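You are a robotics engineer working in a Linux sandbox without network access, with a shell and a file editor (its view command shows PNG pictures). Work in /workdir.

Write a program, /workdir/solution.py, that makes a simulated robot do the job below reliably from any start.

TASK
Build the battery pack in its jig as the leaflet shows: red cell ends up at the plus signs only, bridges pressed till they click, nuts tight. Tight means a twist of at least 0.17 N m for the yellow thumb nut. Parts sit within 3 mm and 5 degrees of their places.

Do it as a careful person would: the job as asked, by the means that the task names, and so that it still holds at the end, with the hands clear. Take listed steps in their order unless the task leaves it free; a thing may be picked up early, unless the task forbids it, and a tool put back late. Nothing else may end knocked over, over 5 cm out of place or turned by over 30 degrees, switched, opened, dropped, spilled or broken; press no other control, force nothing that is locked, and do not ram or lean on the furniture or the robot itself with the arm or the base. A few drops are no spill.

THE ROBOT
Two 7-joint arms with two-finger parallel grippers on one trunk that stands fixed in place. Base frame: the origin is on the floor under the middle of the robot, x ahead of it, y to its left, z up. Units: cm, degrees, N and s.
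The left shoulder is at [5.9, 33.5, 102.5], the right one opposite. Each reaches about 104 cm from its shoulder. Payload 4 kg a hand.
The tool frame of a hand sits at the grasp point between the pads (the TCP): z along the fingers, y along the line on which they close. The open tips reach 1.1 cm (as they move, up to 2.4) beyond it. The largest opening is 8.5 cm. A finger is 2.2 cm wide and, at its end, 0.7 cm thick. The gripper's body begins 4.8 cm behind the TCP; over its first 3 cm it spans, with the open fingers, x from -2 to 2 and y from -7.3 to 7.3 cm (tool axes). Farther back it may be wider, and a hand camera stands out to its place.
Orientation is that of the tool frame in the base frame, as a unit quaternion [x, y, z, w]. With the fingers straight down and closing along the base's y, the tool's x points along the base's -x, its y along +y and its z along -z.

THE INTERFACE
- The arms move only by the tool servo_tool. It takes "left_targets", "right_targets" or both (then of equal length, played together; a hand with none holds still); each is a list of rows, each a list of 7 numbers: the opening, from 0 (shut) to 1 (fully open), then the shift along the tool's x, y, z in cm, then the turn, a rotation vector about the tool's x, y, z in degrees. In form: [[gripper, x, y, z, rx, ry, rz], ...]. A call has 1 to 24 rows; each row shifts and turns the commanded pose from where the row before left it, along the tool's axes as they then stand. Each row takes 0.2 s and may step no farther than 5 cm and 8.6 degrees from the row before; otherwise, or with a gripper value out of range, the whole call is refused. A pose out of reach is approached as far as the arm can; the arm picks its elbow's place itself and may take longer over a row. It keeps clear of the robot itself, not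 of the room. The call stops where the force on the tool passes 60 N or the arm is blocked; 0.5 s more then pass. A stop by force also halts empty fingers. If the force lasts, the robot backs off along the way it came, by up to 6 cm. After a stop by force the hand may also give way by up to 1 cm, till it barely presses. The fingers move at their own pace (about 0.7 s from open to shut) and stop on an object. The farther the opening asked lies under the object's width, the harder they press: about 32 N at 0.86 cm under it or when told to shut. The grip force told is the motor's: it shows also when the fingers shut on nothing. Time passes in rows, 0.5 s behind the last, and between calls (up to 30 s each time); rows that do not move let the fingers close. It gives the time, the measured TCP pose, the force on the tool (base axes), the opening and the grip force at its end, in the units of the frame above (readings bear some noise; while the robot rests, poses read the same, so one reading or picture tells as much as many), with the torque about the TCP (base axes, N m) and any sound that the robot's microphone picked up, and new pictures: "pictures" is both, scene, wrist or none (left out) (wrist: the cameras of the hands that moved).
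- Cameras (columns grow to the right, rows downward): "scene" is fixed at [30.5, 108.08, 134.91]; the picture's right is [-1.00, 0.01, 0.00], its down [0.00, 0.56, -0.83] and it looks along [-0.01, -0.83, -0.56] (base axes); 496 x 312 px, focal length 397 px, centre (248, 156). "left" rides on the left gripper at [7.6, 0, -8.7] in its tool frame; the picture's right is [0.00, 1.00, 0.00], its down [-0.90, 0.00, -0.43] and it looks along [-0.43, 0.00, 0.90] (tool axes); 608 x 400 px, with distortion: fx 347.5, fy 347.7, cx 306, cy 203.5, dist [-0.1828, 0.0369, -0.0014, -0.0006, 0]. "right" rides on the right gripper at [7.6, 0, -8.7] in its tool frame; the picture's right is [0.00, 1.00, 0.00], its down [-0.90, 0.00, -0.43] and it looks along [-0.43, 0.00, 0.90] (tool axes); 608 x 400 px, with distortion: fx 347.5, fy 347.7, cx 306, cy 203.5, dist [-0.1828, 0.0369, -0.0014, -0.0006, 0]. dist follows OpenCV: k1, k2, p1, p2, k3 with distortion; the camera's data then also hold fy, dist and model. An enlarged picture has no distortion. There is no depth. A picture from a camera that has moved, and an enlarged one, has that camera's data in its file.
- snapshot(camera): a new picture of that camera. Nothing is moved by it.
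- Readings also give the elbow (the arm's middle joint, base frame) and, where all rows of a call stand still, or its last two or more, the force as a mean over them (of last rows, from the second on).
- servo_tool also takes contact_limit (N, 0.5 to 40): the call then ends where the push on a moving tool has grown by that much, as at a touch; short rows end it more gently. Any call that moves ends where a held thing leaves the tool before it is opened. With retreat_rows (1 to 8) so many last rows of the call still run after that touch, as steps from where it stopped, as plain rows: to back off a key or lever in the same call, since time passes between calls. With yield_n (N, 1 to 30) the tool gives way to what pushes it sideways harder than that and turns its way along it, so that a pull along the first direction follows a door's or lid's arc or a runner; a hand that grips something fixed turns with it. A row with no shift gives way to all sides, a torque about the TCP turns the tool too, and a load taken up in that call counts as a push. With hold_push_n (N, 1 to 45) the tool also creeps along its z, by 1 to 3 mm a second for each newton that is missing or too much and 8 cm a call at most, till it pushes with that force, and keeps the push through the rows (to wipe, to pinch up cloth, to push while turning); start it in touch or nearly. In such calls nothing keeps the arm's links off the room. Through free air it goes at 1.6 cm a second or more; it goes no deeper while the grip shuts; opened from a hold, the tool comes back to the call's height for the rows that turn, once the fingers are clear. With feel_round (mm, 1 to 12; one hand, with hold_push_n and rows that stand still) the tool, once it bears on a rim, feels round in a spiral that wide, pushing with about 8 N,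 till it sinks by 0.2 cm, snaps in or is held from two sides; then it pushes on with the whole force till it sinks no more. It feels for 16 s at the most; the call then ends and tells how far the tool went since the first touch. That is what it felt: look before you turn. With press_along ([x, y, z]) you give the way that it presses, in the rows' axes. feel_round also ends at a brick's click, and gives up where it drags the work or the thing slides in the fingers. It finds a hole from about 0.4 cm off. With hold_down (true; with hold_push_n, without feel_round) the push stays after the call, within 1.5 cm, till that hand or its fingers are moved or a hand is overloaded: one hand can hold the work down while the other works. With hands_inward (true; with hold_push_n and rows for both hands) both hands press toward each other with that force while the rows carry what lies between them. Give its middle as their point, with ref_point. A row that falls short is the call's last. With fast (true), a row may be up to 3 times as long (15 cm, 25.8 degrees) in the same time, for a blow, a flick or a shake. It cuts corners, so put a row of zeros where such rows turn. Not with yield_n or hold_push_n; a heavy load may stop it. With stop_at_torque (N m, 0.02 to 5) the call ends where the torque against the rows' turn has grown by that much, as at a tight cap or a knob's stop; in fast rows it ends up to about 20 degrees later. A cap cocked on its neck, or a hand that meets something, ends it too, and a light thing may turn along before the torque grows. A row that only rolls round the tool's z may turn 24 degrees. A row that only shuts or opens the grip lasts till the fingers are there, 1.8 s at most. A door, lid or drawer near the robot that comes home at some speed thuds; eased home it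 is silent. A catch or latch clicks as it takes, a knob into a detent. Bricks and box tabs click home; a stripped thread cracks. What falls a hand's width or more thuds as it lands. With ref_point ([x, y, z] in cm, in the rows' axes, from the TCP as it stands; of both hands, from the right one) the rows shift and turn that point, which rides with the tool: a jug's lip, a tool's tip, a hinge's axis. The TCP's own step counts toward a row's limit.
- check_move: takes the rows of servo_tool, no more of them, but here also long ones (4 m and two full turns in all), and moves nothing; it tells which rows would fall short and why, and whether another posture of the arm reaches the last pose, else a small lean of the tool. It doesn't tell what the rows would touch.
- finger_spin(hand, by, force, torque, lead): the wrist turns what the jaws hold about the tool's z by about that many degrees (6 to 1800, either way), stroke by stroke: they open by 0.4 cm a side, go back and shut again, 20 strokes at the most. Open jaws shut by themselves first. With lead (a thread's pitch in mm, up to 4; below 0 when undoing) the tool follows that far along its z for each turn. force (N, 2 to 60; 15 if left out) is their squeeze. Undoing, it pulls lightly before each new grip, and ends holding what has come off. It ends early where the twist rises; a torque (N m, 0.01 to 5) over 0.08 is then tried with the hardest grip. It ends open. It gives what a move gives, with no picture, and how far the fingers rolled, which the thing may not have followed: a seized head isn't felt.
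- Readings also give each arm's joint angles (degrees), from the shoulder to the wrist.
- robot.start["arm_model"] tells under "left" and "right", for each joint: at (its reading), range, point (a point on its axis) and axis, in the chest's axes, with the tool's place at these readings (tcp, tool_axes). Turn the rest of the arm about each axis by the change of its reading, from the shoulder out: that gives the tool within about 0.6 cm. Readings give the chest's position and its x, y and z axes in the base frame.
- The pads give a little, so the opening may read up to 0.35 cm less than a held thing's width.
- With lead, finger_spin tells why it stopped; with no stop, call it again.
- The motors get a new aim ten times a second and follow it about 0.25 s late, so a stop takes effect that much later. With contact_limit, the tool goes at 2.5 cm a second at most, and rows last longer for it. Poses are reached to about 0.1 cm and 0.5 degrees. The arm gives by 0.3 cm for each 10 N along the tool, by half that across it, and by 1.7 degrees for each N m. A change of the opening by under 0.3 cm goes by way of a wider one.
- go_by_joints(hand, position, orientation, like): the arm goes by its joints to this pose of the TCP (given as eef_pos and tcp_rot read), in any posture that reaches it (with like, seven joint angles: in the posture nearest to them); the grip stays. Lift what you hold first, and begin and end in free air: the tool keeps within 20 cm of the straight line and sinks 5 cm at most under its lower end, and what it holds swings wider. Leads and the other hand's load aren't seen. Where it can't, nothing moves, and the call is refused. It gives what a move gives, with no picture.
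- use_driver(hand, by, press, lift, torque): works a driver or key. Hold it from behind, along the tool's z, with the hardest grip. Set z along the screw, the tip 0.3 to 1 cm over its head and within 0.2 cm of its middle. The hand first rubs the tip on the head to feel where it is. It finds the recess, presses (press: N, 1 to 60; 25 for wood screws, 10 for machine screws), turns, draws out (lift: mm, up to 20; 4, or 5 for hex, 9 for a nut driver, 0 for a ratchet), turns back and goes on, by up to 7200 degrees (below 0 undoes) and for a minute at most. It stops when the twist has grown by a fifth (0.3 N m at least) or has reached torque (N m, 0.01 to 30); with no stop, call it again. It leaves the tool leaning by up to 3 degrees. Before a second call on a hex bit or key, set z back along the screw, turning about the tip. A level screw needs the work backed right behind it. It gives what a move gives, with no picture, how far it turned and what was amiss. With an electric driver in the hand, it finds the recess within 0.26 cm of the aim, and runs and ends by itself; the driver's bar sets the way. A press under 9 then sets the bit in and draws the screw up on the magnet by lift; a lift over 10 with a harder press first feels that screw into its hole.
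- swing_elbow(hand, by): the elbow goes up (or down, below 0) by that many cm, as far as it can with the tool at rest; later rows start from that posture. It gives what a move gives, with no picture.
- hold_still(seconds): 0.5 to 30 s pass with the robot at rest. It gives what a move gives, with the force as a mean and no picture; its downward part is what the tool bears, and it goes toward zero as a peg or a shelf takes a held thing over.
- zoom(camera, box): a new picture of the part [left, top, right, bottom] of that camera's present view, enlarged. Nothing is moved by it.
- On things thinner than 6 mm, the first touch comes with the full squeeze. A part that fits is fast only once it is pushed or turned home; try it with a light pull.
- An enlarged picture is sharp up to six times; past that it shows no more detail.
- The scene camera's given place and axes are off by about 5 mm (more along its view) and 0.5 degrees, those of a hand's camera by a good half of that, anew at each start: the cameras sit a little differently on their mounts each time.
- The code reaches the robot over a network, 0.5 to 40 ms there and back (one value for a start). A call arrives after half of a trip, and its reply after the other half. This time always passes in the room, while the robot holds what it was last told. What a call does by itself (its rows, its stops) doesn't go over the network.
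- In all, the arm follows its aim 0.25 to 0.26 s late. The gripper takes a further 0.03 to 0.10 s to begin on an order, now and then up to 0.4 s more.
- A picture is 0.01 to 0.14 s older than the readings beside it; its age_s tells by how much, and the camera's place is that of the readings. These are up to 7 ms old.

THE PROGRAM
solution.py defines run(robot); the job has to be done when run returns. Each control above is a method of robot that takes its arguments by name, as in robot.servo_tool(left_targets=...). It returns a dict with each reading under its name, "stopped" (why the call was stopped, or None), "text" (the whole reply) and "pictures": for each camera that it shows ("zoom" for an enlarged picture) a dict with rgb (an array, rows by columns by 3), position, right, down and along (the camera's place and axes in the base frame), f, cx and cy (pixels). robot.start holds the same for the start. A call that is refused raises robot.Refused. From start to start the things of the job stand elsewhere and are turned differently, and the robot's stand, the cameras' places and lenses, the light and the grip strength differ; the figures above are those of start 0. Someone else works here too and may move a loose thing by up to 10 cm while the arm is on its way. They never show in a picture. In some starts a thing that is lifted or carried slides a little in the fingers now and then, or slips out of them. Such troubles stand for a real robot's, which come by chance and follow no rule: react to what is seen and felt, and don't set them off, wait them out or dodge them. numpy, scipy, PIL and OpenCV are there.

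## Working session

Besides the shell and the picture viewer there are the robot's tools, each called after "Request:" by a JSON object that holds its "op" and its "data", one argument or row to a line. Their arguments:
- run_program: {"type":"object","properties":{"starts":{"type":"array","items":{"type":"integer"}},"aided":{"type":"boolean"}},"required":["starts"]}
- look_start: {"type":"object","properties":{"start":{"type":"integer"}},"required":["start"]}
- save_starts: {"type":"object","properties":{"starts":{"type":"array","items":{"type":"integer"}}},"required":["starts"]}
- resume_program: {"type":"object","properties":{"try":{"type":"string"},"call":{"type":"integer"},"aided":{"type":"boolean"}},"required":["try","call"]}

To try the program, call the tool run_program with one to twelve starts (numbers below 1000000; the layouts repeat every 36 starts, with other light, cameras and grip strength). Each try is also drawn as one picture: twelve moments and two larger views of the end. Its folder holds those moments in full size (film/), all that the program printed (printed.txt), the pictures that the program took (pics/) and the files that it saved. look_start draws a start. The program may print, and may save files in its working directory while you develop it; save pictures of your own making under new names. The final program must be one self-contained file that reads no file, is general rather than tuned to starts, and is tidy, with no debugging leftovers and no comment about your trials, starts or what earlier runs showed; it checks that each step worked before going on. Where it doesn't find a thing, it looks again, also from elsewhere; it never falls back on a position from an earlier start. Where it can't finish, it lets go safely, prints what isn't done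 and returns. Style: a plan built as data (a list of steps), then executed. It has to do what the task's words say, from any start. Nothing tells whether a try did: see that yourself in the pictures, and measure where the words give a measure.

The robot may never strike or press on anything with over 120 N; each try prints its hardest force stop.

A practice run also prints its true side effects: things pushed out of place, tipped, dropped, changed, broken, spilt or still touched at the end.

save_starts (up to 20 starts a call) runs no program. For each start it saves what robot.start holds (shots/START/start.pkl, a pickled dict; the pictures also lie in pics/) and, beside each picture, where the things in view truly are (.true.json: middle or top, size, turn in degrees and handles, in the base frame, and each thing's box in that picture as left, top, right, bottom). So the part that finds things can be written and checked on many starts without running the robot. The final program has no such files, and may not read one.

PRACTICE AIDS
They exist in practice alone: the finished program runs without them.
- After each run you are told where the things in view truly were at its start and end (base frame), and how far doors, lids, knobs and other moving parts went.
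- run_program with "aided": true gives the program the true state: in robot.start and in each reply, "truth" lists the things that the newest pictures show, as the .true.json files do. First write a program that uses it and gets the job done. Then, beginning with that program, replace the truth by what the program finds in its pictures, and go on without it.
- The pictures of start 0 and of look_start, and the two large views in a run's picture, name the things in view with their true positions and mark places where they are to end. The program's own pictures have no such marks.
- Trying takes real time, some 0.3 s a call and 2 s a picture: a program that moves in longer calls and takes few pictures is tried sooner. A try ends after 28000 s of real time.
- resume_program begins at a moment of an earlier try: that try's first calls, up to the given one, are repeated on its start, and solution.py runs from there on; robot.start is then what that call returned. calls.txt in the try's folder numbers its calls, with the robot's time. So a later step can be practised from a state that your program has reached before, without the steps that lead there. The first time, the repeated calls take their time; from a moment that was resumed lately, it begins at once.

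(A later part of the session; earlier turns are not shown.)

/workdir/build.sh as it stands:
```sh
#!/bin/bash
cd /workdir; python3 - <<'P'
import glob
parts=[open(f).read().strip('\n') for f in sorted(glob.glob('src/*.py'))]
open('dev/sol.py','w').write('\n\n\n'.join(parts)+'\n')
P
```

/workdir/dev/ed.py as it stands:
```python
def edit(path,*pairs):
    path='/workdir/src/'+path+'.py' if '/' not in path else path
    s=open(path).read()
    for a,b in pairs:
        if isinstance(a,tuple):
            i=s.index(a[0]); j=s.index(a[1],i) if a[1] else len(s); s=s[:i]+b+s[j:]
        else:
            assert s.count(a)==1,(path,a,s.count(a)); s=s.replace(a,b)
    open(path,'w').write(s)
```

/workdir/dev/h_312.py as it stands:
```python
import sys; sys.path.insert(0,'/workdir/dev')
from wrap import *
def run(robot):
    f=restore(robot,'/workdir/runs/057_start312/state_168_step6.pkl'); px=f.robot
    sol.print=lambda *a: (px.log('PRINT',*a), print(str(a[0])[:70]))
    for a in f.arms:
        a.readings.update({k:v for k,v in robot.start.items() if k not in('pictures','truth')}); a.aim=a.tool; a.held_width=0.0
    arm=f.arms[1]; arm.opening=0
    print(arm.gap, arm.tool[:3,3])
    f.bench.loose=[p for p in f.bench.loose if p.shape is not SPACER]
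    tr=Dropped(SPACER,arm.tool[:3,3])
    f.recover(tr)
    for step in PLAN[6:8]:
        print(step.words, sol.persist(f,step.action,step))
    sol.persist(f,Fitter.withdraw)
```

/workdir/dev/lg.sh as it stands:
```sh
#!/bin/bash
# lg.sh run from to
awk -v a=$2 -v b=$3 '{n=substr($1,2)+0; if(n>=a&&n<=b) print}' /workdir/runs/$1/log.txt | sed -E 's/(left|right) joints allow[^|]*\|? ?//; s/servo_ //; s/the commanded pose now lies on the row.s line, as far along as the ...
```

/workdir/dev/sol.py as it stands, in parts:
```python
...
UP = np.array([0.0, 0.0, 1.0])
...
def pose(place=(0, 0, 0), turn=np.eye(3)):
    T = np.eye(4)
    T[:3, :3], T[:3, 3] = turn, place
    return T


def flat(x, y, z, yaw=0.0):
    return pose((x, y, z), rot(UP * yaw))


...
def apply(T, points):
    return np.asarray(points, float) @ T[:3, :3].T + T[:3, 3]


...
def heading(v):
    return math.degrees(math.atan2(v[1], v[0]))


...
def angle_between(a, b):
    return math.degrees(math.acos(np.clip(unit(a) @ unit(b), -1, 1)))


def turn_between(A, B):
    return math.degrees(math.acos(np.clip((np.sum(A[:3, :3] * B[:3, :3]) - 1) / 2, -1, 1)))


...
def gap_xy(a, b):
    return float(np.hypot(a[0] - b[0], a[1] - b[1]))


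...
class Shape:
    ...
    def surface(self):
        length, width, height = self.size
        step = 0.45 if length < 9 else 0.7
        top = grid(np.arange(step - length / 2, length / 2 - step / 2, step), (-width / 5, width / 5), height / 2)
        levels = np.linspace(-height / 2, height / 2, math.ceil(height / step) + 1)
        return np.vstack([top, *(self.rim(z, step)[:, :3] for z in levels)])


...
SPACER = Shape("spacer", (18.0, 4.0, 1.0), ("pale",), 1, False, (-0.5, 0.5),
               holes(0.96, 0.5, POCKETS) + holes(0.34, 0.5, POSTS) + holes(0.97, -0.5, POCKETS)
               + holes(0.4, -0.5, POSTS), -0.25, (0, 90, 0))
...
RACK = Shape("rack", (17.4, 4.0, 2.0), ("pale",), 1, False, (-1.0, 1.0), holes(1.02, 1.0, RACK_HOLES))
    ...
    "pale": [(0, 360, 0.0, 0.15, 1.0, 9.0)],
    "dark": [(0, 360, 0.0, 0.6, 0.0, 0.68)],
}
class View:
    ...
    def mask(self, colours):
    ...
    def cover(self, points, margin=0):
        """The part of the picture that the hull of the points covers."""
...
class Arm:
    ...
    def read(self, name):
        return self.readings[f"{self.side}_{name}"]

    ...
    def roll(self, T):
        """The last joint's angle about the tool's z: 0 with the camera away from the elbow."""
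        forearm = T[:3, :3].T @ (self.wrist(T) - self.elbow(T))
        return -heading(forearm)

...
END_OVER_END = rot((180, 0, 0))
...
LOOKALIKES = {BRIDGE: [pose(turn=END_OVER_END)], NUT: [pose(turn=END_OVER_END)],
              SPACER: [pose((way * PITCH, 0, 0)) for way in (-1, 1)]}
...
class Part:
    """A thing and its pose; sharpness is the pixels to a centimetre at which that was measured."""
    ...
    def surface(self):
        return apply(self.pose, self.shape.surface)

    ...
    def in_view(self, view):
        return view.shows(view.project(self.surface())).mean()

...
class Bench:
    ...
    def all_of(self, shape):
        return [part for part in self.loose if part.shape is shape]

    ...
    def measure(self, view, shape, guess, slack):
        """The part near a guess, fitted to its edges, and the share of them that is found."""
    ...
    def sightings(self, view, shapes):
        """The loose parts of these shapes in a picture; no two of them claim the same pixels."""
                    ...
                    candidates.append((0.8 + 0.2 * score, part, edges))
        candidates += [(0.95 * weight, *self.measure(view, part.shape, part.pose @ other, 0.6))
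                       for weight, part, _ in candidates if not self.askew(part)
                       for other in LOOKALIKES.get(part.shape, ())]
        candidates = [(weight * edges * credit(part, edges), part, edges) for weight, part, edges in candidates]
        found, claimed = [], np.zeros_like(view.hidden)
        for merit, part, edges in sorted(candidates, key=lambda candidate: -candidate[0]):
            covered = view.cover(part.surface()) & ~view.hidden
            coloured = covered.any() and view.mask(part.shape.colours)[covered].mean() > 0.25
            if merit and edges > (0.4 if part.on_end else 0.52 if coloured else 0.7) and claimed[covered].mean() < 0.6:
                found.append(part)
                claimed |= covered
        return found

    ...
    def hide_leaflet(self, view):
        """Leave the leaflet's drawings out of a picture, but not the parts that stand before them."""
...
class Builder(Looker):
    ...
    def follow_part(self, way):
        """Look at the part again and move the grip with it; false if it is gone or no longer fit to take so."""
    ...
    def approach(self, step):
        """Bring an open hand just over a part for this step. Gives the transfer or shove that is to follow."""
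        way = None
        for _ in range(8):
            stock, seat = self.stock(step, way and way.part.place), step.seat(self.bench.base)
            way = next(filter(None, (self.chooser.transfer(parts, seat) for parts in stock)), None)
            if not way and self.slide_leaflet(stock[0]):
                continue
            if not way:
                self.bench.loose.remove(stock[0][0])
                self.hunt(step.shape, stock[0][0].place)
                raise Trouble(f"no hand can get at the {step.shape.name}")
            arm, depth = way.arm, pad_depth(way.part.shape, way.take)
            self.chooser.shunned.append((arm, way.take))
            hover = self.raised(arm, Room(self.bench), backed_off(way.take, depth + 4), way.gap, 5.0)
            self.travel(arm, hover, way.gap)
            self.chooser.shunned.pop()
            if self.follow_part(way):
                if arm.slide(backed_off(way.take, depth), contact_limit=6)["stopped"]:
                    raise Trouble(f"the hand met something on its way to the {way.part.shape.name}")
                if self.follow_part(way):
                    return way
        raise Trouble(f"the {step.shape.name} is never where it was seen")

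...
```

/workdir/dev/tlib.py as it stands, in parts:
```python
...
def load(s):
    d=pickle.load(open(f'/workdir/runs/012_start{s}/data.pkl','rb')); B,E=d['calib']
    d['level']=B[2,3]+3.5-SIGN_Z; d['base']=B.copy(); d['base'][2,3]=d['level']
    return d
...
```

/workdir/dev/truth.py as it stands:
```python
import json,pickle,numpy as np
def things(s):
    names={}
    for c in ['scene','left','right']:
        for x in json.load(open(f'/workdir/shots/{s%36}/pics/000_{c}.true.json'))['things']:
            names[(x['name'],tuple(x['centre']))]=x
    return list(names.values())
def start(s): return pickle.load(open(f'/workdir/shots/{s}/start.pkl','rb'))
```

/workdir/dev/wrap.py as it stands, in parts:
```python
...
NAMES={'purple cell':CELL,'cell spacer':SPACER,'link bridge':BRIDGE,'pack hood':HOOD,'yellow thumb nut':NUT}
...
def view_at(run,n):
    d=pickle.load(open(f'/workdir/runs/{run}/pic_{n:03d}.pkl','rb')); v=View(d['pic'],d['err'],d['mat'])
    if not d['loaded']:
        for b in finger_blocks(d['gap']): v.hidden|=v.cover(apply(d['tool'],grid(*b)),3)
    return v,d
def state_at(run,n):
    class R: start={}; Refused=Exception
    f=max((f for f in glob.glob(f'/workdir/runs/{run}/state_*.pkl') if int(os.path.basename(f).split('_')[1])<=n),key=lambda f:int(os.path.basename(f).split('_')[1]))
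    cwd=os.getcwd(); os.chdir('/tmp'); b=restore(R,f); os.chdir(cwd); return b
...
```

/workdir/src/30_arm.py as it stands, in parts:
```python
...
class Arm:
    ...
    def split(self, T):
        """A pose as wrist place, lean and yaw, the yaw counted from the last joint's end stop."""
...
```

View /workdir/m.png

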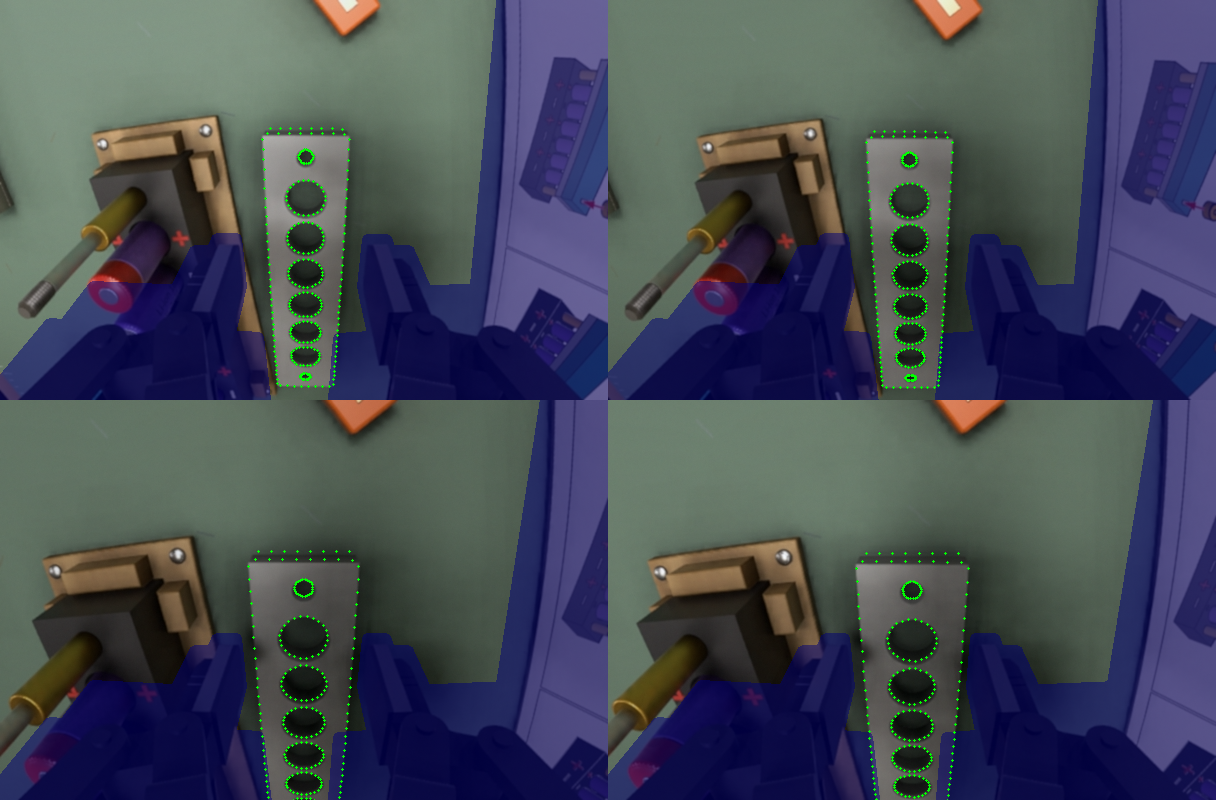

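```bash
cd /workdir && cat > /tmp/a.py <<'E'
import sys; sys.path.insert(0,'/workdir/dev')
from wrap import *
import copy
run='063_start312'
b=state_at(run,186); B=b.bench
s=B.all_of(SPACER)[0]
for n in (190,194,198,224,250,1099):
    v,d=view_at(run,n)
    B.hide_leaflet(v)
    for name,T in (('as is',s.pose),('over',s.pose@pose(turn=END_OVER_END)),*[('shift',s.pose@o) for o in LOOKALIKES[SPACER]]):
        p,e=B.measure(v,SPACER,T,0.4 if name!='shift' else 0.6)
        cov=v.cover(p.surface())&~v.hidden
        print(n,name,'zz %.2f'%T[2,2],'in_view %.2f'%Part(SPACER,T).in_view(v),'edges %.2f'%e,p.place,'pale %.2f'%v.mask(('pale',))[cov].mean(), 'grey %.2f'%(v.hsv[cov][:,1]<0.15).mean())
    print('   ->',[(p.shape.name,p.place) for p in B.sightings(v,(RACK,SPACER))])
    level=flat(*s.place,heading(s.pose[:3,0])); s.pose=level@pose(turn=END_OVER_END)
E
python3 /tmp/a.py; sed -n 1,256p src/60_choose.py
```

```text
190 as is zz 1.00 in_view 0.91 edges 0.83 [66.43 -7.4  74.76] pale 0.22 grey 0.86
190 over zz -1.00 in_view 0.91 edges 0.88 [66.41 -7.42 74.76] pale 0.22 grey 0.86
190 shift zz 1.00 in_view 0.80 edges 0.60 [64.66 -8.86 74.76] pale 0.13 grey 0.80
190 shift zz 1.00 in_view 0.95 edges 0.54 [68.22 -5.93 74.76] pale 0.19 grey 0.68
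   -> [('spacer', array([66.43, -7.4 , 74.76]))]
194 as is zz -1.00 in_view 0.93 edges 0.88 [66.42 -7.43 74.76] pale 0.22 grey 0.86
194 over zz 1.00 in_view 0.93 edges 0.82 [66.44 -7.42 74.76] pale 0.22 grey 0.85
194 shift zz -1.00 in_view 0.83 edges 0.65 [64.65 -8.89 74.76] pale 0.12 grey 0.80
194 shift zz -1.00 in_view 0.96 edges 0.57 [68.21 -5.96 74.76] pale 0.19 grey 0.68
   -> [('spacer', array([66.42, -7.43, 74.76]))]
198 as is zz -1.00 in_view 0.57 edges 0.69 [66.35 -7.45 74.76] pale 0.07 grey 0.83
198 over zz 1.00 in_view 0.55 edges 0.77 [66.44 -7.41 74.76] pale 0.07 grey 0.82
198 shift zz -1.00 in_view 0.47 edges 0.68 [64.69 -8.84 74.76] pale 0.00 grey 0.78
198 shift zz -1.00 in_view 0.69 edges 0.54 [68.21 -5.94 74.76] pale 0.05 grey 0.62
   -> []
224 as is zz -1.00 in_view 0.56 edges 0.65 [66.39 -7.4  74.76] pale 0.08 grey 0.82
224 over zz 1.00 in_view 0.55 edges 0.77 [66.43 -7.39 74.76] pale 0.08 grey 0.82
224 shift zz -1.00 in_view 0.45 edges 0.63 [64.66 -8.82 74.76] pale 0.02 grey 0.78
224 shift zz -1.00 in_view 0.67 edges 0.54 [68.2  -5.93 74.76] pale 0.06 grey 0.62
   -> []
250 as is zz -1.00 in_view 0.57 edges 0.68 [66.35 -7.41 74.76] pale 0.08 grey 0.83
250 over zz 1.00 in_view 0.55 edges 0.77 [66.42 -7.39 74.76] pale 0.08 grey 0.82
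250 shift zz -1.00 in_view 0.45 edges 0.64 [64.65 -8.83 74.76] pale 0.01 grey 0.78
250 shift zz -1.00 in_view 0.67 edges 0.58 [68.21 -5.92 74.76] pale 0.06 grey 0.62
   -> []
1099 as is zz -1.00 in_view 0.60 edges 0.70 [66.34 -7.43 74.76] pale 0.09 grey 0.83
1099 over zz 1.00 in_view 0.58 edges 0.75 [66.43 -7.4  74.76] pale 0.08 grey 0.83
1099 shift zz -1.00 in_view 0.49 edges 0.65 [64.68 -8.83 74.76] pale 0.02 grey 0.79
1099 shift zz -1.00 in_view 0.69 edges 0.54 [68.21 -5.93 74.76] pale 0.06 grey 0.62
   -> [('spacer', array([66.34, -7.43, 74.76]))]

# ---------------------------------------------------------------- choosing a hand and a grip

PITCHES = (0, 7, -7, 14, -14, 22, -22, 30, -30, 38, -38, 45, -45, 52, -52, 57, 61, 65)
SKEWS = (0, 12, -12, 21, -21, 33, -33)  # shutting jaws turn a skew bridge straight
BAR_OFFSETS = (3, -3, 5.5, -5.5, 7.5, -7.5)
OPEN_BY, BARELY_OPEN_BY, RELEASE_BY = 1.3, 0.6, 0.9
ELBOW_ROOM = 2.5
EASY = 9.0
SHOVE_BY, STAND_OFF = 4.0, 0.4
# pushed at one end, the leaflet turns about the other, and its middle moves by 4 cm
LEAFLET_END, LEAFLET_TOUCH, LEAFLET_STROKE, LEAFLET_TURN = 19.0, (19.0, -0.8, 1.6), (-1.2, 8.3, 0.0), 10.5
SHOVING_FACES = ((MAX_GAP, MAX_GAP / 2), (0.0, -1.35))  # the opening, and where the finger's face then is


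@dataclass
class Seat:
    """Where a part is to sit, and from how far above it is guided in."""
    pose: np.ndarray
    depth: float
    on_pack: bool = False


@dataclass
class Transfer:
    """A way to take a part and bring it to a seat; the grip is the tool's pose in the part's axes."""
    cost: float
    arm: Arm
    part: Part
    take: np.ndarray
    grip: np.ndarray
    width: float
    gap: float
    seat: Seat = None


@dataclass
class Shove:
    """A way to push a thing aside with a finger: where the tool begins, its shift, and where the thing should end."""
    cost: float
    arm: Arm
    part: Part
    take: np.ndarray
    gap: float
    shift: np.ndarray
    goal: np.ndarray


def grip_from_above(shape, turn, pitch, along=0.0, lengthwise=False):
    """The tool's pose in the part's axes that holds it from above once it rests with this turn, and the width held."""
    R, size = tool_turn(90 * lengthwise, pitch), shape.extent(turn)
    width = size[0 if lengthwise else 1]
    lowest = 0.0 if size[2] > 9 else max(0.3 - size[2] / 2, size[2] / 2 - 2.5)
    lowest = shape.grip_z if upright(turn) and not lengthwise else lowest
    tip = R[:, 2] * (1, 1, 0) + along * bearing(90 * lengthwise) + UP * (lowest + PAD_HALF * abs(R[2, 0]))
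    return pose(turn=turn.T) @ pose(tip - tip_reach(width) * R[:, 2], R), width


def resting(shape, T):
    """The turn with which a part rests the same way up as at this pose."""
    return rot(shape.side) if not upright(T) else np.eye(3) if T[2, 2] > 0 else END_OVER_END


def turn_toward(shape, T, goal):
    """The next way to rest on the way from a pose to a goal; upside down, that is on its side."""
    return rot(shape.side) if T[2, 2] * goal[2, 2] < -0.35 else resting(shape, goal)


def backed_off(T, by):
    return T @ pose((0, 0, -by))


def cheapest(ways):
    return min((way for way in ways if way and way.cost < math.inf), key=lambda way: way.cost, default=None)


class Chooser:
    """Weighs the ways of taking and putting parts by reach, lean and room."""

    def __init__(self, bench, arms):
        self.bench, self.arms = bench, arms
        self.shunned = []
        self.tight = False

    def effort(self, arm, room, T, gap, lift, slack=0.0):
        """What it costs to work at this pose and to rise straight from it; infinite if that can't be done."""
        top = shifted(T, UP * lift)
        if not all(arm.reaches(end, -slack, 152 + 20 * slack) for end in (top, T)):
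            return math.inf
        things, table = room.round_hand(T, gap)
        for above in (top, backed_off(T, 3), backed_off(T, 6)):
            things = np.minimum(things, room.round_hand(above, gap)[0])
        if min(things[:4].min() / 0.15, things[4:].min() / 0.4, table[4:].min() / 0.5,
               room.round_forearm(arm, T) / 1.5) < (0.3 if self.tight else 1.0) - 2 * slack:
            return math.inf
        failures = sum(tried is arm and gap_xy(old[:3, 3], T[:3, 3]) < 3 and turn_between(old, T) < 25
                       for tried, old in self.shunned)
        return (angle_between(T[:3, 2], -UP) / 10 + 1.5 * ((1 - things / 1.5).clip(0) ** 2).sum() + 3 * failures
                + max(abs(arm.roll(T)) - 105, 0) / 25
                + max(np.linalg.norm(arm.wrist(top) - arm.shoulder) - arm.span + 3, 0) / 3)

    def take(self, arm, room, part, grip, width, leeway):
        """The cheapest way to get this grip on a loose part, higher by up to the leeway, or None."""
        best = None
        for skew, spin in itertools.product(SKEWS[:5 if width > 3 else 7] if part.shape is BRIDGE else (0,),
                                            part.shape.spins):
            lying = turned(part.pose, UP * skew, part.place) @ spin
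            T = lying @ grip
            gap = width + (BARELY_OPEN_BY if self.tight else OPEN_BY) + 3 * abs(math.sin(math.radians(skew)))
            tips = backed_off(T, -tip_reach(width))[2, 3] - np.abs(T[2, :2]) @ (PAD_HALF, gap / 2 + 0.7)
            sunk = max(room.level + (0.08 if self.tight else 0.22) - tips, 0)
            if abs(T[2, 1]) > 0.6 or T[2, 2] > -0.45 or sunk > leeway:
                continue
            T = shifted(T, UP * sunk)
            cost = abs(skew) / 6 + sunk + 8 * abs(T[2, 1]) + 0.5 * arm.way_to(T)
            if not best or cost < best.cost:
                cost += self.effort(arm, room, T, gap, 2.5)
                best = cheapest([best, Transfer(cost, arm, part, T, inverse(lying) @ T, width, gap)])
        return best

    def takes(self, room, part, turn, pitch, lengthwise=False):
        """The ways to take a part such that the tool leans by pitch once the part rests with this turn."""
        leeway = 0.35 if upright(part.pose) == upright(turn) else 1.35 if part.shape is SPACER else 1.0
        offsets = BAR_OFFSETS if part.shape.extent(turn)[0] > 9 else (0.7, -0.7) * (lengthwise and part.shape.round)
        for arm, along in itertools.product(self.arms, (0, *offsets)):
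            way = self.take(arm, room, part, *grip_from_above(part.shape, turn, pitch, along, lengthwise), leeway)
            if way:
                yield replace(way, cost=way.cost + abs(along) / 1.5 + lengthwise)

    def best_takes(self, room, part, turn):
        """The best few ways to take a part that is then to be set down on the table with this turn."""
        ways = [way for pitch in PITCHES if pitch > -40 or part.shape is CELL and upright(turn)
                for lengthwise in {False, part.shape is BRIDGE or not upright(turn)}
                for way in self.takes(room, part, turn, pitch, lengthwise)]
        return sorted(ways, key=lambda way: way.cost)[:8]

    def easiest_take(self, room, part):
        """The best way to take a part as it lies, or None."""
        return cheapest(self.best_takes(room, part, resting(part.shape, part.pose)))

    def put(self, room, way, seat):
        """The cost of the best way to seat a part that is held so, and the part's pose there."""
        ways = []
        for T in (seat.pose @ spin for spin in way.part.shape.spins[:None if upright(seat.pose) else 1]):
            tool = T @ way.grip
            cost = self.effort(way.arm, room, tool, way.width + RELEASE_BY, seat.depth + 1.0)
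            ways.append((cost + 0.5 * way.arm.way_to(tool, way.take)
                         + seat.on_pack * (angle_between(tool[:3, 2], -UP) / 13) ** 2, T))
        return min(ways, key=lambda way: way[0])

    def direct(self, room, part, seat, pitches=PITCHES):
        """The best transfer of a part to a seat in one go, or None."""
        if self.bench.askew(part) or part.pose[2, 2] * seat.pose[2, 2] < 0:
            return None
        best = None
        for pitch in pitches:
            if best and best.cost < abs(pitch) / 5:
                break
            for way in self.takes(room, part, resting(part.shape, seat.pose), pitch):
                if not best or way.cost < best.cost:
                    best = cheapest([best, replace(way, cost=way.cost + self.put(room, way, seat)[0], seat=seat)])
        return best

    def rests_for(self, room, part, turn, briefly=False):
        """Free places on the mat where a part can wait with this turn, the nearest first. Bars find few."""
        bench, shape = self.bench, part.shape
        spacing, clearance = (2, 1.0 if briefly else ELBOW_ROOM) if shape.extent(turn)[0] > 9 else (4, ELBOW_ROOM)
        height, outline = bench.level + shape.extent(turn)[2] / 2, shape.surface + 0.4 * unit(shape.surface)
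        places = MAP[bench.mat_seen & (MAP[:, :2] % spacing == 0).all(1)] + UP * height
        for place in sorted(places, key=lambda place: gap_xy(place, part.place)):
            if gap_xy(place, bench.base[:3, 3]) < 32 and any(
                    arm.reaches(pose(place + UP * 7, tool_turn(heading(arm.shoulder - place)))) for arm in self.arms):
                for yaw in np.arange(0, 360 if not upright(turn) else 30 if shape.round else 180, 7.5 * spacing):
                    T = flat(*place, yaw) @ pose(turn=turn)
                    if bench.on_mat(apply(T, outline)) and room.round_part(shape, T, False) > clearance:
                        yield Seat(T, 0.5)

    def onward(self, room, part, seat):
        """The best way on from a resting place: to the seat, or else a take that turns the part toward it."""
        if seat and part.pose[2, 2] * seat.pose[2, 2] > 0.9:
            return self.direct(room, part, seat, PITCHES[:7])
        return cheapest(self.best_takes(room, part, turn_toward(part.shape, part.pose, (seat or part).pose)))

    def by_way_of_a_rest(self, room, part, seat=None):
        """The best transfer to a resting place from which a part can go on, turning it if possible; or None."""
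        turns = turn_toward(part.shape, part.pose, (seat or part).pose), resting(part.shape, part.pose)
        found = []
        for turn in turns[:1 if np.allclose(*turns) else 2]:
            takes = self.best_takes(room, part, turn)
            for rest in itertools.islice(self.rests_for(room, part, turn, bool(seat)), 400 if takes else 0):
                first = cheapest(replace(way, cost=way.cost + self.put(room, way, rest)[0], seat=rest) for way in takes)
                second = first and self.onward(room, Part(part.shape, rest.pose), seat)
                if second:
                    found.append(replace(first, cost=first.cost + second.cost))
                if len(found) > 11:
                    break
            if found:
                break
        return cheapest(found)

    def clearing(self, parts):
        """The best transfer that takes away a loose part which hems these in, or hems that one in; or None."""
        near = [other for other in self.bench.loose
                if other not in parts and other.shape is not RACK and min(map(other.gap_to, parts)) < ELBOW_ROOM - 0.1]
        best = cheapest(self.by_way_of_a_rest(Room(self.bench, other), other) for other in near)
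        return best or (self.clearing(parts + near) if near else None)

    def shove(self, room, part, toward):
        """The best way to push a part off toward a heading, if it can be taken after that; or None."""
        ahead, outline, crowd = bearing(toward), part.surface() - part.place, Room(self.bench)
        squaring = wrap(toward - heading(part.pose[:3, np.abs(part.pose[2, :3]).argmin()]), 90)
        goal = shifted(turned(part.pose, UP * squaring, part.place), SHOVE_BY * ahead)
        inward = ahead @ unit(self.bench.base[:3, 3] - part.place) > 0.3
        if not (inward or self.bench.on_mat(apply(goal, part.shape.surface))) or any(
                room.round_part(part.shape, T, False) < 0.1 for T in line(part.pose, goal, 1.0, 15)):
            return None
        rear, ways = (outline @ ahead)[np.abs(outline @ bearing(toward + 90)) < 2].min() - STAND_OFF, []
        for arm, side, pitch, (gap, face) in itertools.product(self.arms, (90, -90), PITCHES, SHOVING_FACES):
            R = tool_turn(toward + side, pitch)
            tip = (part.place + R[:, 2] + (rear + face) * ahead) * (1, 1, 0) + UP * PAD_HALF * abs(R[2, 0])
            T = pose(tip + UP * (room.level + 0.3) - tip_reach(gap) * R[:, 2], R)
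            cost = (self.effort(arm, crowd, T, gap, 2.5) + abs(squaring) * max(part.shape.size) / 60
                    + self.effort(arm, room, shifted(T, SHOVE_BY * ahead), gap, 2.5))
            ways.append(Shove(cost, arm, part, T, gap, SHOVE_BY * ahead, goal))
        first = cheapest(ways)
        second = first and self.easiest_take(room, Part(part.shape, goal))
        return second and replace(first, cost=first.cost + second.cost)

    def leaflet_shove(self, parts, end):
        """The best way to push one end of the leaflet back, if one of these parts can be taken after that; or None."""
        stood, later = self.bench.leaflet, copy(self.bench)
        later.leaflet = turned(stood, UP * end * LEAFLET_TURN, apply(stood, (-end * LEAFLET_END, 0, 0)))
        if not any(self.easiest_take(Room(later, part), part) for part in parts):
            return None
        touch, stroke = np.array([LEAFLET_TOUCH, LEAFLET_STROKE]) * (end, 1, 1) @ stood[:3, :3].T
        before, after, ways = Room(self.bench), Room(later), []
        for arm, yaw, pitch in itertools.product(self.arms, range(0, 360, 10), PITCHES):
            R = tool_turn(yaw, pitch)
            T = pose(stood[:3, 3] + touch - tip_reach(0) * R[:, 2], R)
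            cost = sum(self.effort(arm, room, shifted(T, share * stroke), 0.0, 0.0)
                       for room, share in ((before, 0), (after, 0.45), (after, 0.85)))
            ways.append(Shove(cost, arm, None, T, 0.0, stroke, later.leaflet))
        return cheapest(ways)

    def transfer(self, parts, seat):
        """The best next way to get one of these parts toward a seat, or None. Tight ways and shoves come last."""
        rooms = [(Room(self.bench, part), part) for part in parts]
        for self.tight in (False, True):
            best = cheapest(self.direct(room, part, seat) for room, part in rooms)
            if not best or best.cost > EASY:
                best = cheapest([best, *(self.by_way_of_a_rest(room, part, seat) for room, part in rooms)])
            best = best or self.clearing(parts)
            if best:
                return best
        return cheapest(self.shove(room, part, toward) for room, part in rooms if not self.easiest_take(room, part)
                        for toward in range(0, 360, 8))
```

```bash
cd /workdir && grep -l "never where" runs/*/log.txt runs/*/printed.txt 2>/dev/null; python3 - <<'P'
import glob,re
tot=fail=0
for f in sorted(glob.glob('/workdir/runs/0[45]*/log.txt')):
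    L=[l for l in open(f) if re.match(r'\[\d+ \d+s\] [a-z]',l) and 'zoom' not in l]
    for i,l in enumerate(L[:-2]):
        w=l.split()
        if w[2]=='approach' and 'snapshot' in L[i+1]:
            tot+=1
            nx=L[i+2].split()[2]
            if not nx.startswith(('take','shove')):
                fail+=1; print(f.split('/')[-2],w[0],nx[:50])
print(tot,fail)
P
```

```text
runs/017_start0/log.txt
runs/017_start4/log.txt
runs/018_start44/log.txt
runs/049_start242/log.txt
runs/049_start247/log.txt
runs/063_start312/log.txt
runs/049_start242/printed.txt
runs/049_start247/printed.txt
runs/063_start312/printed.txt
040_start158 [292 approach>stock>hunt>tour>view_at>travel
040_start160 [303 approach>travel
040_start173 [320 approach>stock>hunt>tour>view_at>travel
044_start228 [172 approach>stock>hunt>tour>view_at>travel
044_start231 [244 approach>stock>hunt>tour>view_at>travel
044_start234 [210 approach>stock>hunt>tour>view_at>travel
044_start238 [171 approach>stock>hunt>tour>view_at>travel
048_start243 [235 approach>stock>hunt>tour>view_at>travel>travel
048_start243 [569 approach>stock>hunt>tour>view_at>travel
048_start245 [214 approach>stock>hunt>tour>view_at>travel
049_start242 [139 approach>travel
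049_start242 [159 approach>travel
049_start242 [171 approach>travel
049_start247 [140 approach>travel
050_start231 [268 approach>stock>hunt>tour>view_at>travel
051_start241 [305 approach>travel
052_start250 [473 approach>travel
053_start261 [175 approach>stock>hunt>tour>view_at>travel>travel
965 18
```

```bash
cd /workdir && cat > /tmp/b.py <<'E'
import sys; sys.path.insert(0,'/workdir/dev')
from wrap import *
for run,n in [('040_start158',292),('040_start173',320),('044_start228',172),('044_start231',244),('044_start234',210),('044_start238',171),('048_start243',235),('048_start243',569),('048_start245',214),('050_start231',268),('053_start261',175)]:
    f=sorted((abs(int(p[-7:-4])-n),p) for p in glob.glob(f'runs/{run}/pic_*.pkl') if int(p[-7:-4])>=n and len(os.path.basename(p))==11)
    if not f: print(run,'none'); continue
    d=pickle.load(open(f[0][1],'rb')); tip=apply(d['tool'],(0,0,3.5))
    c=sorted((gap_xy(np.array(t['centre']),tip),t['name'],t['tilt']) for t in d['truth'] or [] if t['name'] in NAMES)[:1]
    print(run,n,f[0][1][-7:-4],c)
E
python3 /tmp/b.py
```

```text
040_start158 292 294 []
040_start173 320 322 []
044_start228 172 174 []
044_start231 244 246 []
044_start234 210 212 []
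044_start238 171 173 []
048_start243 235 237 [(4.388810728311598, 'cell spacer', 0)]
048_start243 569 571 [(4.4422066588577325, 'cell spacer', 5)]
048_start245 214 216 [(0.9950869947186113, 'cell spacer', 0)]
050_start231 268 270 [(9.157443736634866, 'link bridge', 0)]
053_start261 175 177 []
```

```bash
cd /workdir && python3 - <<'P'
import sys; sys.path.insert(0,'dev')
from ed import edit
edit('20_view',
 ('''    "dark": [''','''    "shaded": [(0, 360, 0.0, 0.1, 0.45, 1.0)],
    "dark": ['''))
edit('50_bench',
 ('''            coloured = covered.any() and view.mask(part.shape.colours)[covered].mean() > 0.25
''','''            colours = part.shape.colours + ("shaded",) * (part.shape is SPACER)
            coloured = covered.any() and view.mask(colours)[covered].mean() > 0.25
'''))
edit('60_choose',
 ('''    def effort(self, arm, room, T, gap, lift, slack=0.0):
''','''    def failures(self, arm, T):
        """How often this hand has failed at about this pose."""
        return sum(tried is arm and gap_xy(old[:3, 3], T[:3, 3]) < 3 and turn_between(old, T) < 25
                   for tried, old in self.shunned)

    def effort(self, arm, room, T, gap, lift, slack=0.0):
'''),
 ('''        failures = sum(tried is arm and gap_xy(old[:3, 3], T[:3, 3]) < 3 and turn_between(old, T) < 25
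                       for tried, old in self.shunned)
        return (angle_between(T[:3, 2], -UP) / 10 + 1.5 * ((1 - things / 1.5).clip(0) ** 2).sum() + 3 * failures
                + max(abs(arm.roll(T)) - 105, 0) / 25
''','''        return (angle_between(T[:3, 2], -UP) / 10 + 1.5 * ((1 - things / 1.5).clip(0) ** 2).sum()
                + 3 * self.failures(arm, T) + max(abs(arm.roll(T)) - 105, 0) / 25
'''))
edit('80_building',
 ('''                if self.follow_part(way):
                    return way
''','''                unclear_close_up = self.chooser.failures(arm, way.take) > 2
                if unclear_close_up or self.follow_part(way):
                    return way
'''))
P
./build.sh && diff dev/sol.py dev/final_v4.py; python3 dev/lint.py 2>&1 | tail -3; python3 /tmp/a.py | grep -- '->'; cp dev/h_312.py solution.py
```

```text
250d249
<     "shaded": [(0, 360, 0.0, 0.1, 0.45, 1.0)],
356c355
< CARRYING_PACE, SLIPPED_BY = 0.6, 0.6
---
> CARRYING_PACE = 0.6
384c383
<         self.load, self.held_width = None, 0.0
---
>         self.load = None
518,519c517
<         slipped = "left the tool" in reply["text"] or self.gap < self.held_width - SLIPPED_BY
<         if self.load and self.opening == 0 and slipped:
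---
>         if self.load and self.opening == 0 and ("left the tool" in reply["text"] or self.gap < 0.8):
1180,1181c1178
<             colours = part.shape.colours + ("shaded",) * (part.shape is SPACER)
<             coloured = covered.any() and view.mask(colours)[covered].mean() > 0.25
---
>             coloured = covered.any() and view.mask(part.shape.colours)[covered].mean() > 0.25
1314,1318d1310
<     def failures(self, arm, T):
<         """How often this hand has failed at about this pose."""
<         return sum(tried is arm and gap_xy(old[:3, 3], T[:3, 3]) < 3 and turn_between(old, T) < 25
<                    for tried, old in self.shunned)
< 
1330,1331c1322,1325
<         return (angle_between(T[:3, 2], -UP) / 10 + 1.5 * ((1 - things / 1.5).clip(0) ** 2).sum()
<                 + 3 * self.failures(arm, T) + max(abs(arm.roll(T)) - 105, 0) / 25
---
>         failures = sum(tried is arm and gap_xy(old[:3, 3], T[:3, 3]) < 3 and turn_between(old, T) < 25
>                        for tried, old in self.shunned)
>         return (angle_between(T[:3, 2], -UP) / 10 + 1.5 * ((1 - things / 1.5).clip(0) ** 2).sum() + 3 * failures
>                 + max(abs(arm.roll(T)) - 105, 0) / 25
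1815,1816c1809
<                 unclear_close_up = self.chooser.failures(arm, way.take) > 2
<                 if unclear_close_up or self.follow_part(way):
---
>                 if self.follow_part(way):
1835d1827
<         arm.held_width = min(arm.gap, way.width)
UNDEFINED top way
unknown attrs set()
long lines []
   -> [('spacer', array([66.43, -7.4 , 74.76]))]
   -> [('spacer', array([66.42, -7.43, 74.76]))]
   -> [('spacer', array([66.35, -7.45, 74.76]))]
   -> [('spacer', array([66.39, -7.4 , 74.76]))]
   -> [('spacer', array([66.35, -7.41, 74.76]))]
   -> [('spacer', array([66.34, -7.43, 74.76]))]
```

Request:
{"op": "resume_program", "data": {
  "try": "056_start312",
  "call": 186,
  "aided": true
}}

```text
start 312: the program ran to its end; ended at 500 s after 135 calls; force stops 0; side effects: none; picture: runs/064_start312/film.png
truly, at the start (base frame, cm): purple cell middle [74.5, 24.0, 77.2], turned 83.0 degrees; purple cell middle [68.2, 22.3, 77.8], turned -135.0 degrees; purple cell middle [56.6, 9.1, 77.4], turned 174.0 degrees; purple cell middle [64.3, 18.3, 77.8], turned -135.0 degrees; purple cell middle [55.8, 15.2, 77.4], turned 0.0 degrees; purple cell middle [62.3, 16.3, 77.8], turned -135.0 degrees; cell spacer middle [41.4, 5.3, 74.7], turned -126.0 degrees; pack hood middle [45.1, -6.7, 75.1], turned 59.0 degrees; link bridge middle [73.7, 16.7, 74.9], turned -111.0 degrees; link bridge middle [79.0, 1.8, 74.9], turned -101.0 degrees; link bridge middle [85.7, 10.6, 74.9], turned 91.0 degrees; yellow thumb nut middle [51.7, -14.9, 74.9], turned 6.0 degrees; yellow thumb nut middle [54.7, -29.0, 74.9], turned 94.0 degrees; pack base middle [61.5, -2.8, 79.9], turned -135.0 degrees; leaflet middle [78.4, -25.3, 87.5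], turned -131.0 degrees
truly, at the end (base frame, cm): purple cell middle [59.1, -5.3, 78.5], turned 113.0 degrees; purple cell middle [57.4, -6.9, 78.5], turned -168.0 degrees; purple cell middle [60.7, -3.7, 78.5], turned -150.0 degrees; purple cell middle [62.3, -2.0, 78.5], turned -15.0 degrees; cell spacer middle [61.6, -2.8, 81.7], turned -135.0 degrees; pack hood middle [45.1, -6.7, 75.1], turned 59.0 degrees; link bridge middle [64.8, 0.4, 82.6], turned -135.0 degrees; link bridge middle [79.0, 1.8, 74.9], turned -101.0 degrees; link bridge middle [85.7, 10.6, 74.9], turned 91.0 degrees; yellow thumb nut middle [51.7, -14.9, 74.9], turned 6.0 degrees; yellow thumb nut middle [54.7, -29.0, 74.9], turned 94.0 degrees
1.08 [61.53 -2.95 85.22]
spacer over the cells True
bridge 1 clicked in True
```

```bash
cd /workdir && cp dev/final_v4.py solution.py; dev/lg.sh 064_start312 168 330 | grep -v "views_round\|tour\|LOAD" | cut -c1-170 | head -90
```

```text
[168 0s] TROUBLE the spacer slipped out of the fingers
[169 287s] recover>grip l 1 [61.5,-2.82,85.2] F [0.9,-0.8,0.3] g 1.98 0.4 
[170 288s] recover l 3 [61.48,-2.9,91.15] F [0.1,-0.5,-0.3] g 1.98 0.1 
[171 290s] recover r hold_s 0 {seconds: 2} [35.28,-64.19,107.91] F [-0.2,-0.3,0.0] g 2.86 0.1 
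[186 312s] AFTER DROP spacer [61.53 -2.95 85.22] [(acer,[67.7,-7.6,74.7],-144.0,180)] lacks 0
[187 317s] approach>travel>travel l 20 [34.92,63.86,107.95] F [-0.3,0.1,0.5] g 8.53 0.0 
[188 322s] approach>travel r 19 [69.97,-5.68,82.45] F [-0.4,-0.2,-0.2] g 5.29 0.1 
[190 323s] approach>follow_part>look_at snapshot right pic 6
[191 323s] approach>follow_part>look_at>shows_wide_mouth zoom right pic 7
[192 330s] approach>travel r 5 [70.24,-5.98,82.52] F [-0.3,0.4,0.1] g 5.29 0.0 
[194 331s] approach>follow_part>look_at snapshot right pic 8
[195 331s] approach>follow_part>look_at>shows_wide_mouth zoom right pic 9
[196 334s] approach r 3 {cl: 6} [70.2,-5.93,78.64] F [0.7,0.2,0.5] g 5.29 0.2 
[198 335s] approach>follow_part>look_at snapshot right pic 10
[199 335s] approach>follow_part>look_at>shows_wide_mouth zoom right pic 11
[200 336s] take r 2 [70.2,-5.83,77.84] F [-0.7,0.0,-0.2] g 5.29 0.1 
[201 337s] take r 3 {cl: 4} [70.1,-5.87,76.63] F [-0.1,0.5,-0.1] g 5.29 0.1 
[202 340s] take>grip r 1 [70.16,-5.93,76.71] F [-0.6,-0.3,2.4] g 4.01 26.8 
[203 341s] take r 3 [70.02,-5.98,79.24] F [-0.2,0.3,0.2] g 4.01 27.3 
[204 344s] put>travel r 8 [64.71,-14.58,79.08] F [-0.2,0.4,-0.9] g 4.01 26.6 
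[206 345s] put>check_grip snapshot right pic 12
[207 346s] put r 3 {cl: 4} [64.52,-14.54,77.97] F [0.0,0.1,-0.9] g 4.01 27.2 
[208 347s] put r 2 {cl: 4} [64.56,-14.52,77.52] F [-0.5,-1.2,-0.8] g 4.01 26.5 
[209 349s] put r 10 {cl: 4} [64.59,-14.42,76.72] F [-0.3,-0.3,-0.1] g 4.01 26.1 stopped in row 6 : TOUCH; 
[210 350s] let_go>grip r 1 [64.6,-14.41,76.73] F [0.4,0.6,-0.5] g 5.04 0.0 
[211 351s] let_go r 2 [64.57,-14.41,78.54] F [0.4,0.5,-0.9] g 5.04 0.1 
[212 357s] approach>travel>travel r 20 [35.1,-64.05,108.03] F [-0.1,-0.3,0.0] g 5.04 0.1 
[213 363s] approach>travel l 24 [54.57,-14.34,88.81] F [0.2,0.5,0.0] g 5.33 0.1 
[214 365s] approach>travel l 6 [55.61,-19.74,81.29] F [0.2,-0.2,-0.7] g 5.33 0.1 
[216 366s] approach>follow_part>look_at snapshot left pic 13
[217 366s] approach>follow_part>look_at>shows_wide_mouth zoom left pic 14
[218 369s] approach l 4 {cl: 6} [58.32,-17.95,77.99] F [-0.5,-0.9,-0.1] g 5.33 0.2 
[220 370s] approach>follow_part>look_at snapshot left pic 15
[221 370s] approach>follow_part>look_at>shows_wide_mouth zoom left pic 16
[222 371s] take l 2 [58.67,-17.82,77.75] F [-0.2,0.1,-0.9] g 5.33 0.2 
[223 373s] take l 5 {cl: 4} [59.78,-17.02,76.6] F [-0.7,-0.5,0.5] g 5.33 0.2 
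[224 374s] take>grip l 1 [59.74,-17.08,76.71] F [1.1,0.2,0.0] g 3.99 26.8 
[225 375s] take l 3 [59.78,-17.14,79.21] F [-0.2,-0.5,0.0] g 3.99 26.8 
[226 381s] put>travel l 24 [58.92,-14.38,95.47] F [0.8,0.2,0.1] g 3.99 26.8 
[227 382s] put>travel l 4 [59.0,-14.36,88.34] F [0.3,0.2,-0.7] g 3.99 26.4 
[229 383s] put>check_grip snapshot left pic 17
[230 385s] put l 3 {cl: 4} [59.02,-14.25,87.06] F [0.4,0.1,0.0] g 3.99 25.9 
[231 386s] put l 2 {cl: 4} [59.08,-14.4,86.44] F [0.1,0.3,-0.2] g 3.99 26.4 
[232 388s] put l 10 {cl: 4} [59.09,-14.29,85.74] F [-0.1,1.1,1.0] g 3.99 26.7 stopped in row 6 : TOUCH; 
[233 389s] let_go>grip l 1 [59.07,-14.42,85.74] F [-0.5,0.0,-0.2] g 5.02 0.1 
[234 390s] let_go l 2 [58.34,-13.34,87.25] F [-0.8,-0.1,0.0] g 5.02 0.1 
[235 396s] approach>travel>travel l 24 [34.74,64.08,108.27] F [-0.4,0.2,0.1] g 5.02 0.0 
[236 401s] approach>travel r 15 [62.7,-20.39,89.23] F [-0.3,-1.1,0.1] g 5.35 0.0 
[238 402s] approach>follow_part>look_at snapshot right pic 18
[239 405s] approach r 3 {cl: 6} [61.51,-18.53,85.89] F [0.3,-0.1,0.1] g 5.35 0.1 
[241 406s] approach>follow_part>look_at snapshot right pic 19
[242 407s] take r 2 [61.21,-18.26,85.41] F [0.1,0.3,-0.3] g 5.35 0.1 
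[243 409s] take r 4 {cl: 4} [60.85,-17.66,84.27] F [-0.4,-1.1,0.1] g 5.35 0.1 
[244 411s] take>grip r 1 [60.87,-17.66,84.28] F [0.9,-0.1,2.0] g 4.03 27.1 
[245 412s] take r 3 [60.89,-17.59,86.75] F [-0.8,-0.2,-1.0] g 4.03 26.3 
[246 418s] put>travel r 24 [66.41,-11.84,85.64] F [0.3,0.3,-1.4] g 4.03 26.5 
[247 422s] put>travel r 18 [69.51,-8.83,79.14] F [-0.1,0.9,-1.0] g 4.03 27.2 
[249 423s] put>check_grip snapshot right pic 20
[250 424s] put r 3 {cl: 4} [69.4,-8.89,77.94] F [-0.7,0.0,-0.6] g 4.03 26.6 
[251 425s] put r 2 {cl: 4} [69.52,-8.94,77.46] F [-0.1,-0.2,-0.1] g 4.03 26.5 
[252 427s] put r 10 {cl: 4} [69.61,-8.95,76.54] F [0.5,-0.8,1.1] g 4.03 25.9 stopped in row 6 : TOUCH; 
[253 428s] let_go>grip r 1 [69.61,-8.95,76.54] F [0.0,0.6,0.2] g 5.12 0.0 
[254 429s] let_go r 3 [68.6,-10.51,77.73] F [0.0,0.1,0.1] g 5.12 0.1 
[255 432s] approach>travel>keep_posture r swing_ 0 {by: 30} [68.55,-10.5,77.74] F [-0.4,0.3,-0.4] g 5.12 0.1 right hand out of reach,approached as far as the arm can: row
[256 436s] approach>travel r 14 [70.09,-8.03,82.53] F [-0.6,0.8,-0.5] g 5.27 0.1 
[258 437s] approach>follow_part>look_at snapshot right pic 21
[259 437s] approach>follow_part>look_at>shows_wide_mouth zoom right pic 22
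[260 440s] approach r 3 {cl: 6} [70.16,-8.08,78.5] F [0.5,0.6,-0.3] g 5.27 0.0 
[262 440s] approach>follow_part>look_at snapshot right pic 23
[263 440s] approach>follow_part>look_at>shows_wide_mouth zoom right pic 24
[264 442s] take r 2 [70.21,-8.09,77.84] F [0.7,-0.2,0.3] g 5.27 0.1 
[265 443s] take r 3 {cl: 4} [70.21,-8.04,76.79] F [-0.1,0.6,0.0] g 5.27 0.1 
[266 444s] take>grip r 1 [70.2,-8.01,76.82] F [-0.2,0.3,0.6] g 4.0 26.8 
[267 446s] take r 3 [70.11,-8.01,79.38] F [0.3,0.2,-0.7] g 4.0 26.9 
[268 449s] put>travel r 12 [61.56,-2.89,89.62] F [-0.9,0.3,-0.2] g 4.0 27.5 
[270 450s] put>check_grip snapshot right pic 25
[271 451s] put r 3 {cl: 4} [61.73,-2.89,88.44] F [0.4,-0.3,-0.9] g 4.0 26.3 
[272 452s] put r 2 {cl: 4} [61.58,-2.96,88.03] F [-0.4,-0.1,-0.1] g 4.0 27.4 
[273 457s] put r 24 {cl: 4} [61.52,-2.9,83.86] F [0.1,-0.2,1.2] g 4.0 27.2 stopped in row 20 : TOUCH; 
[274 458s] let_go>grip r 1 [61.6,-2.96,83.82] F [0.7,-0.5,0.4] g 4.99 0.0 
[275 459s] let_go r 2 [61.59,-2.94,85.57] F [-0.1,0.0,0.1] g 4.99 0.1 
[277 460s] snapshot right pic 26
[277 460s] SEATED 0.84 [-0.01 -0.05 -0. ]
[277 460s] DONE 6 real 163 [[46,58,46,58,-39,77,37],[-33,15,19,82,-5,83,6]]
[278 462s] approach>travel>travel>keep_posture r swing_ 0 {by: 30} [61.59,-2.9,85.57] F [0.3,-0.1,-0.3] g 4.99 0.1 right hand out of reach,approached as far as the arm ca
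[279 467s] approach>travel>travel r 21 [34.99,-64.0,108.38] F [-0.3,-0.8,-0.5] g 4.99 0.0 
[280 471s] approach>travel l 18 [73.64,16.83,83.09] F [0.3,0.5,-0.4] g 3.22 0.2 
[282 472s] approach>follow_part>look_at snapshot left pic 27
[283 474s] approach l 3 {cl: 6} [73.54,16.59,79.12] F [0.0,-0.7,-0.4] g 3.22 0.1 
[285 476s] approach>follow_part>look_at snapshot left pic 28
```

```bash
cd /workdir && ./build.sh && cp dev/sol.py dev/final_v5.py && cp dev/final_v5.py solution.py && cp -r src /tmp/src_v5 && python3 -c "import ast;ast.parse(open('solution.py').read());print('ok')" && grep -nE "open\(|pickle|truth|/workdir|import " solution.py; ls runs | sed -E 's/.*start//' | sort -n | uniq | awk '$1>=266' | tr '\n' ' '
```

```text
ok
3:import itertools
4:import math
5:from contextlib import suppress
6:from copy import copy
7:from dataclasses import dataclass, replace
8:from functools import cached_property
10:import cv2
11:import numpy as np
12:from scipy.optimize import least_squares
13:from scipy.spatial.transform import Rotation
302 303 304 305 306 307 308 309 310 311 312 313 
```

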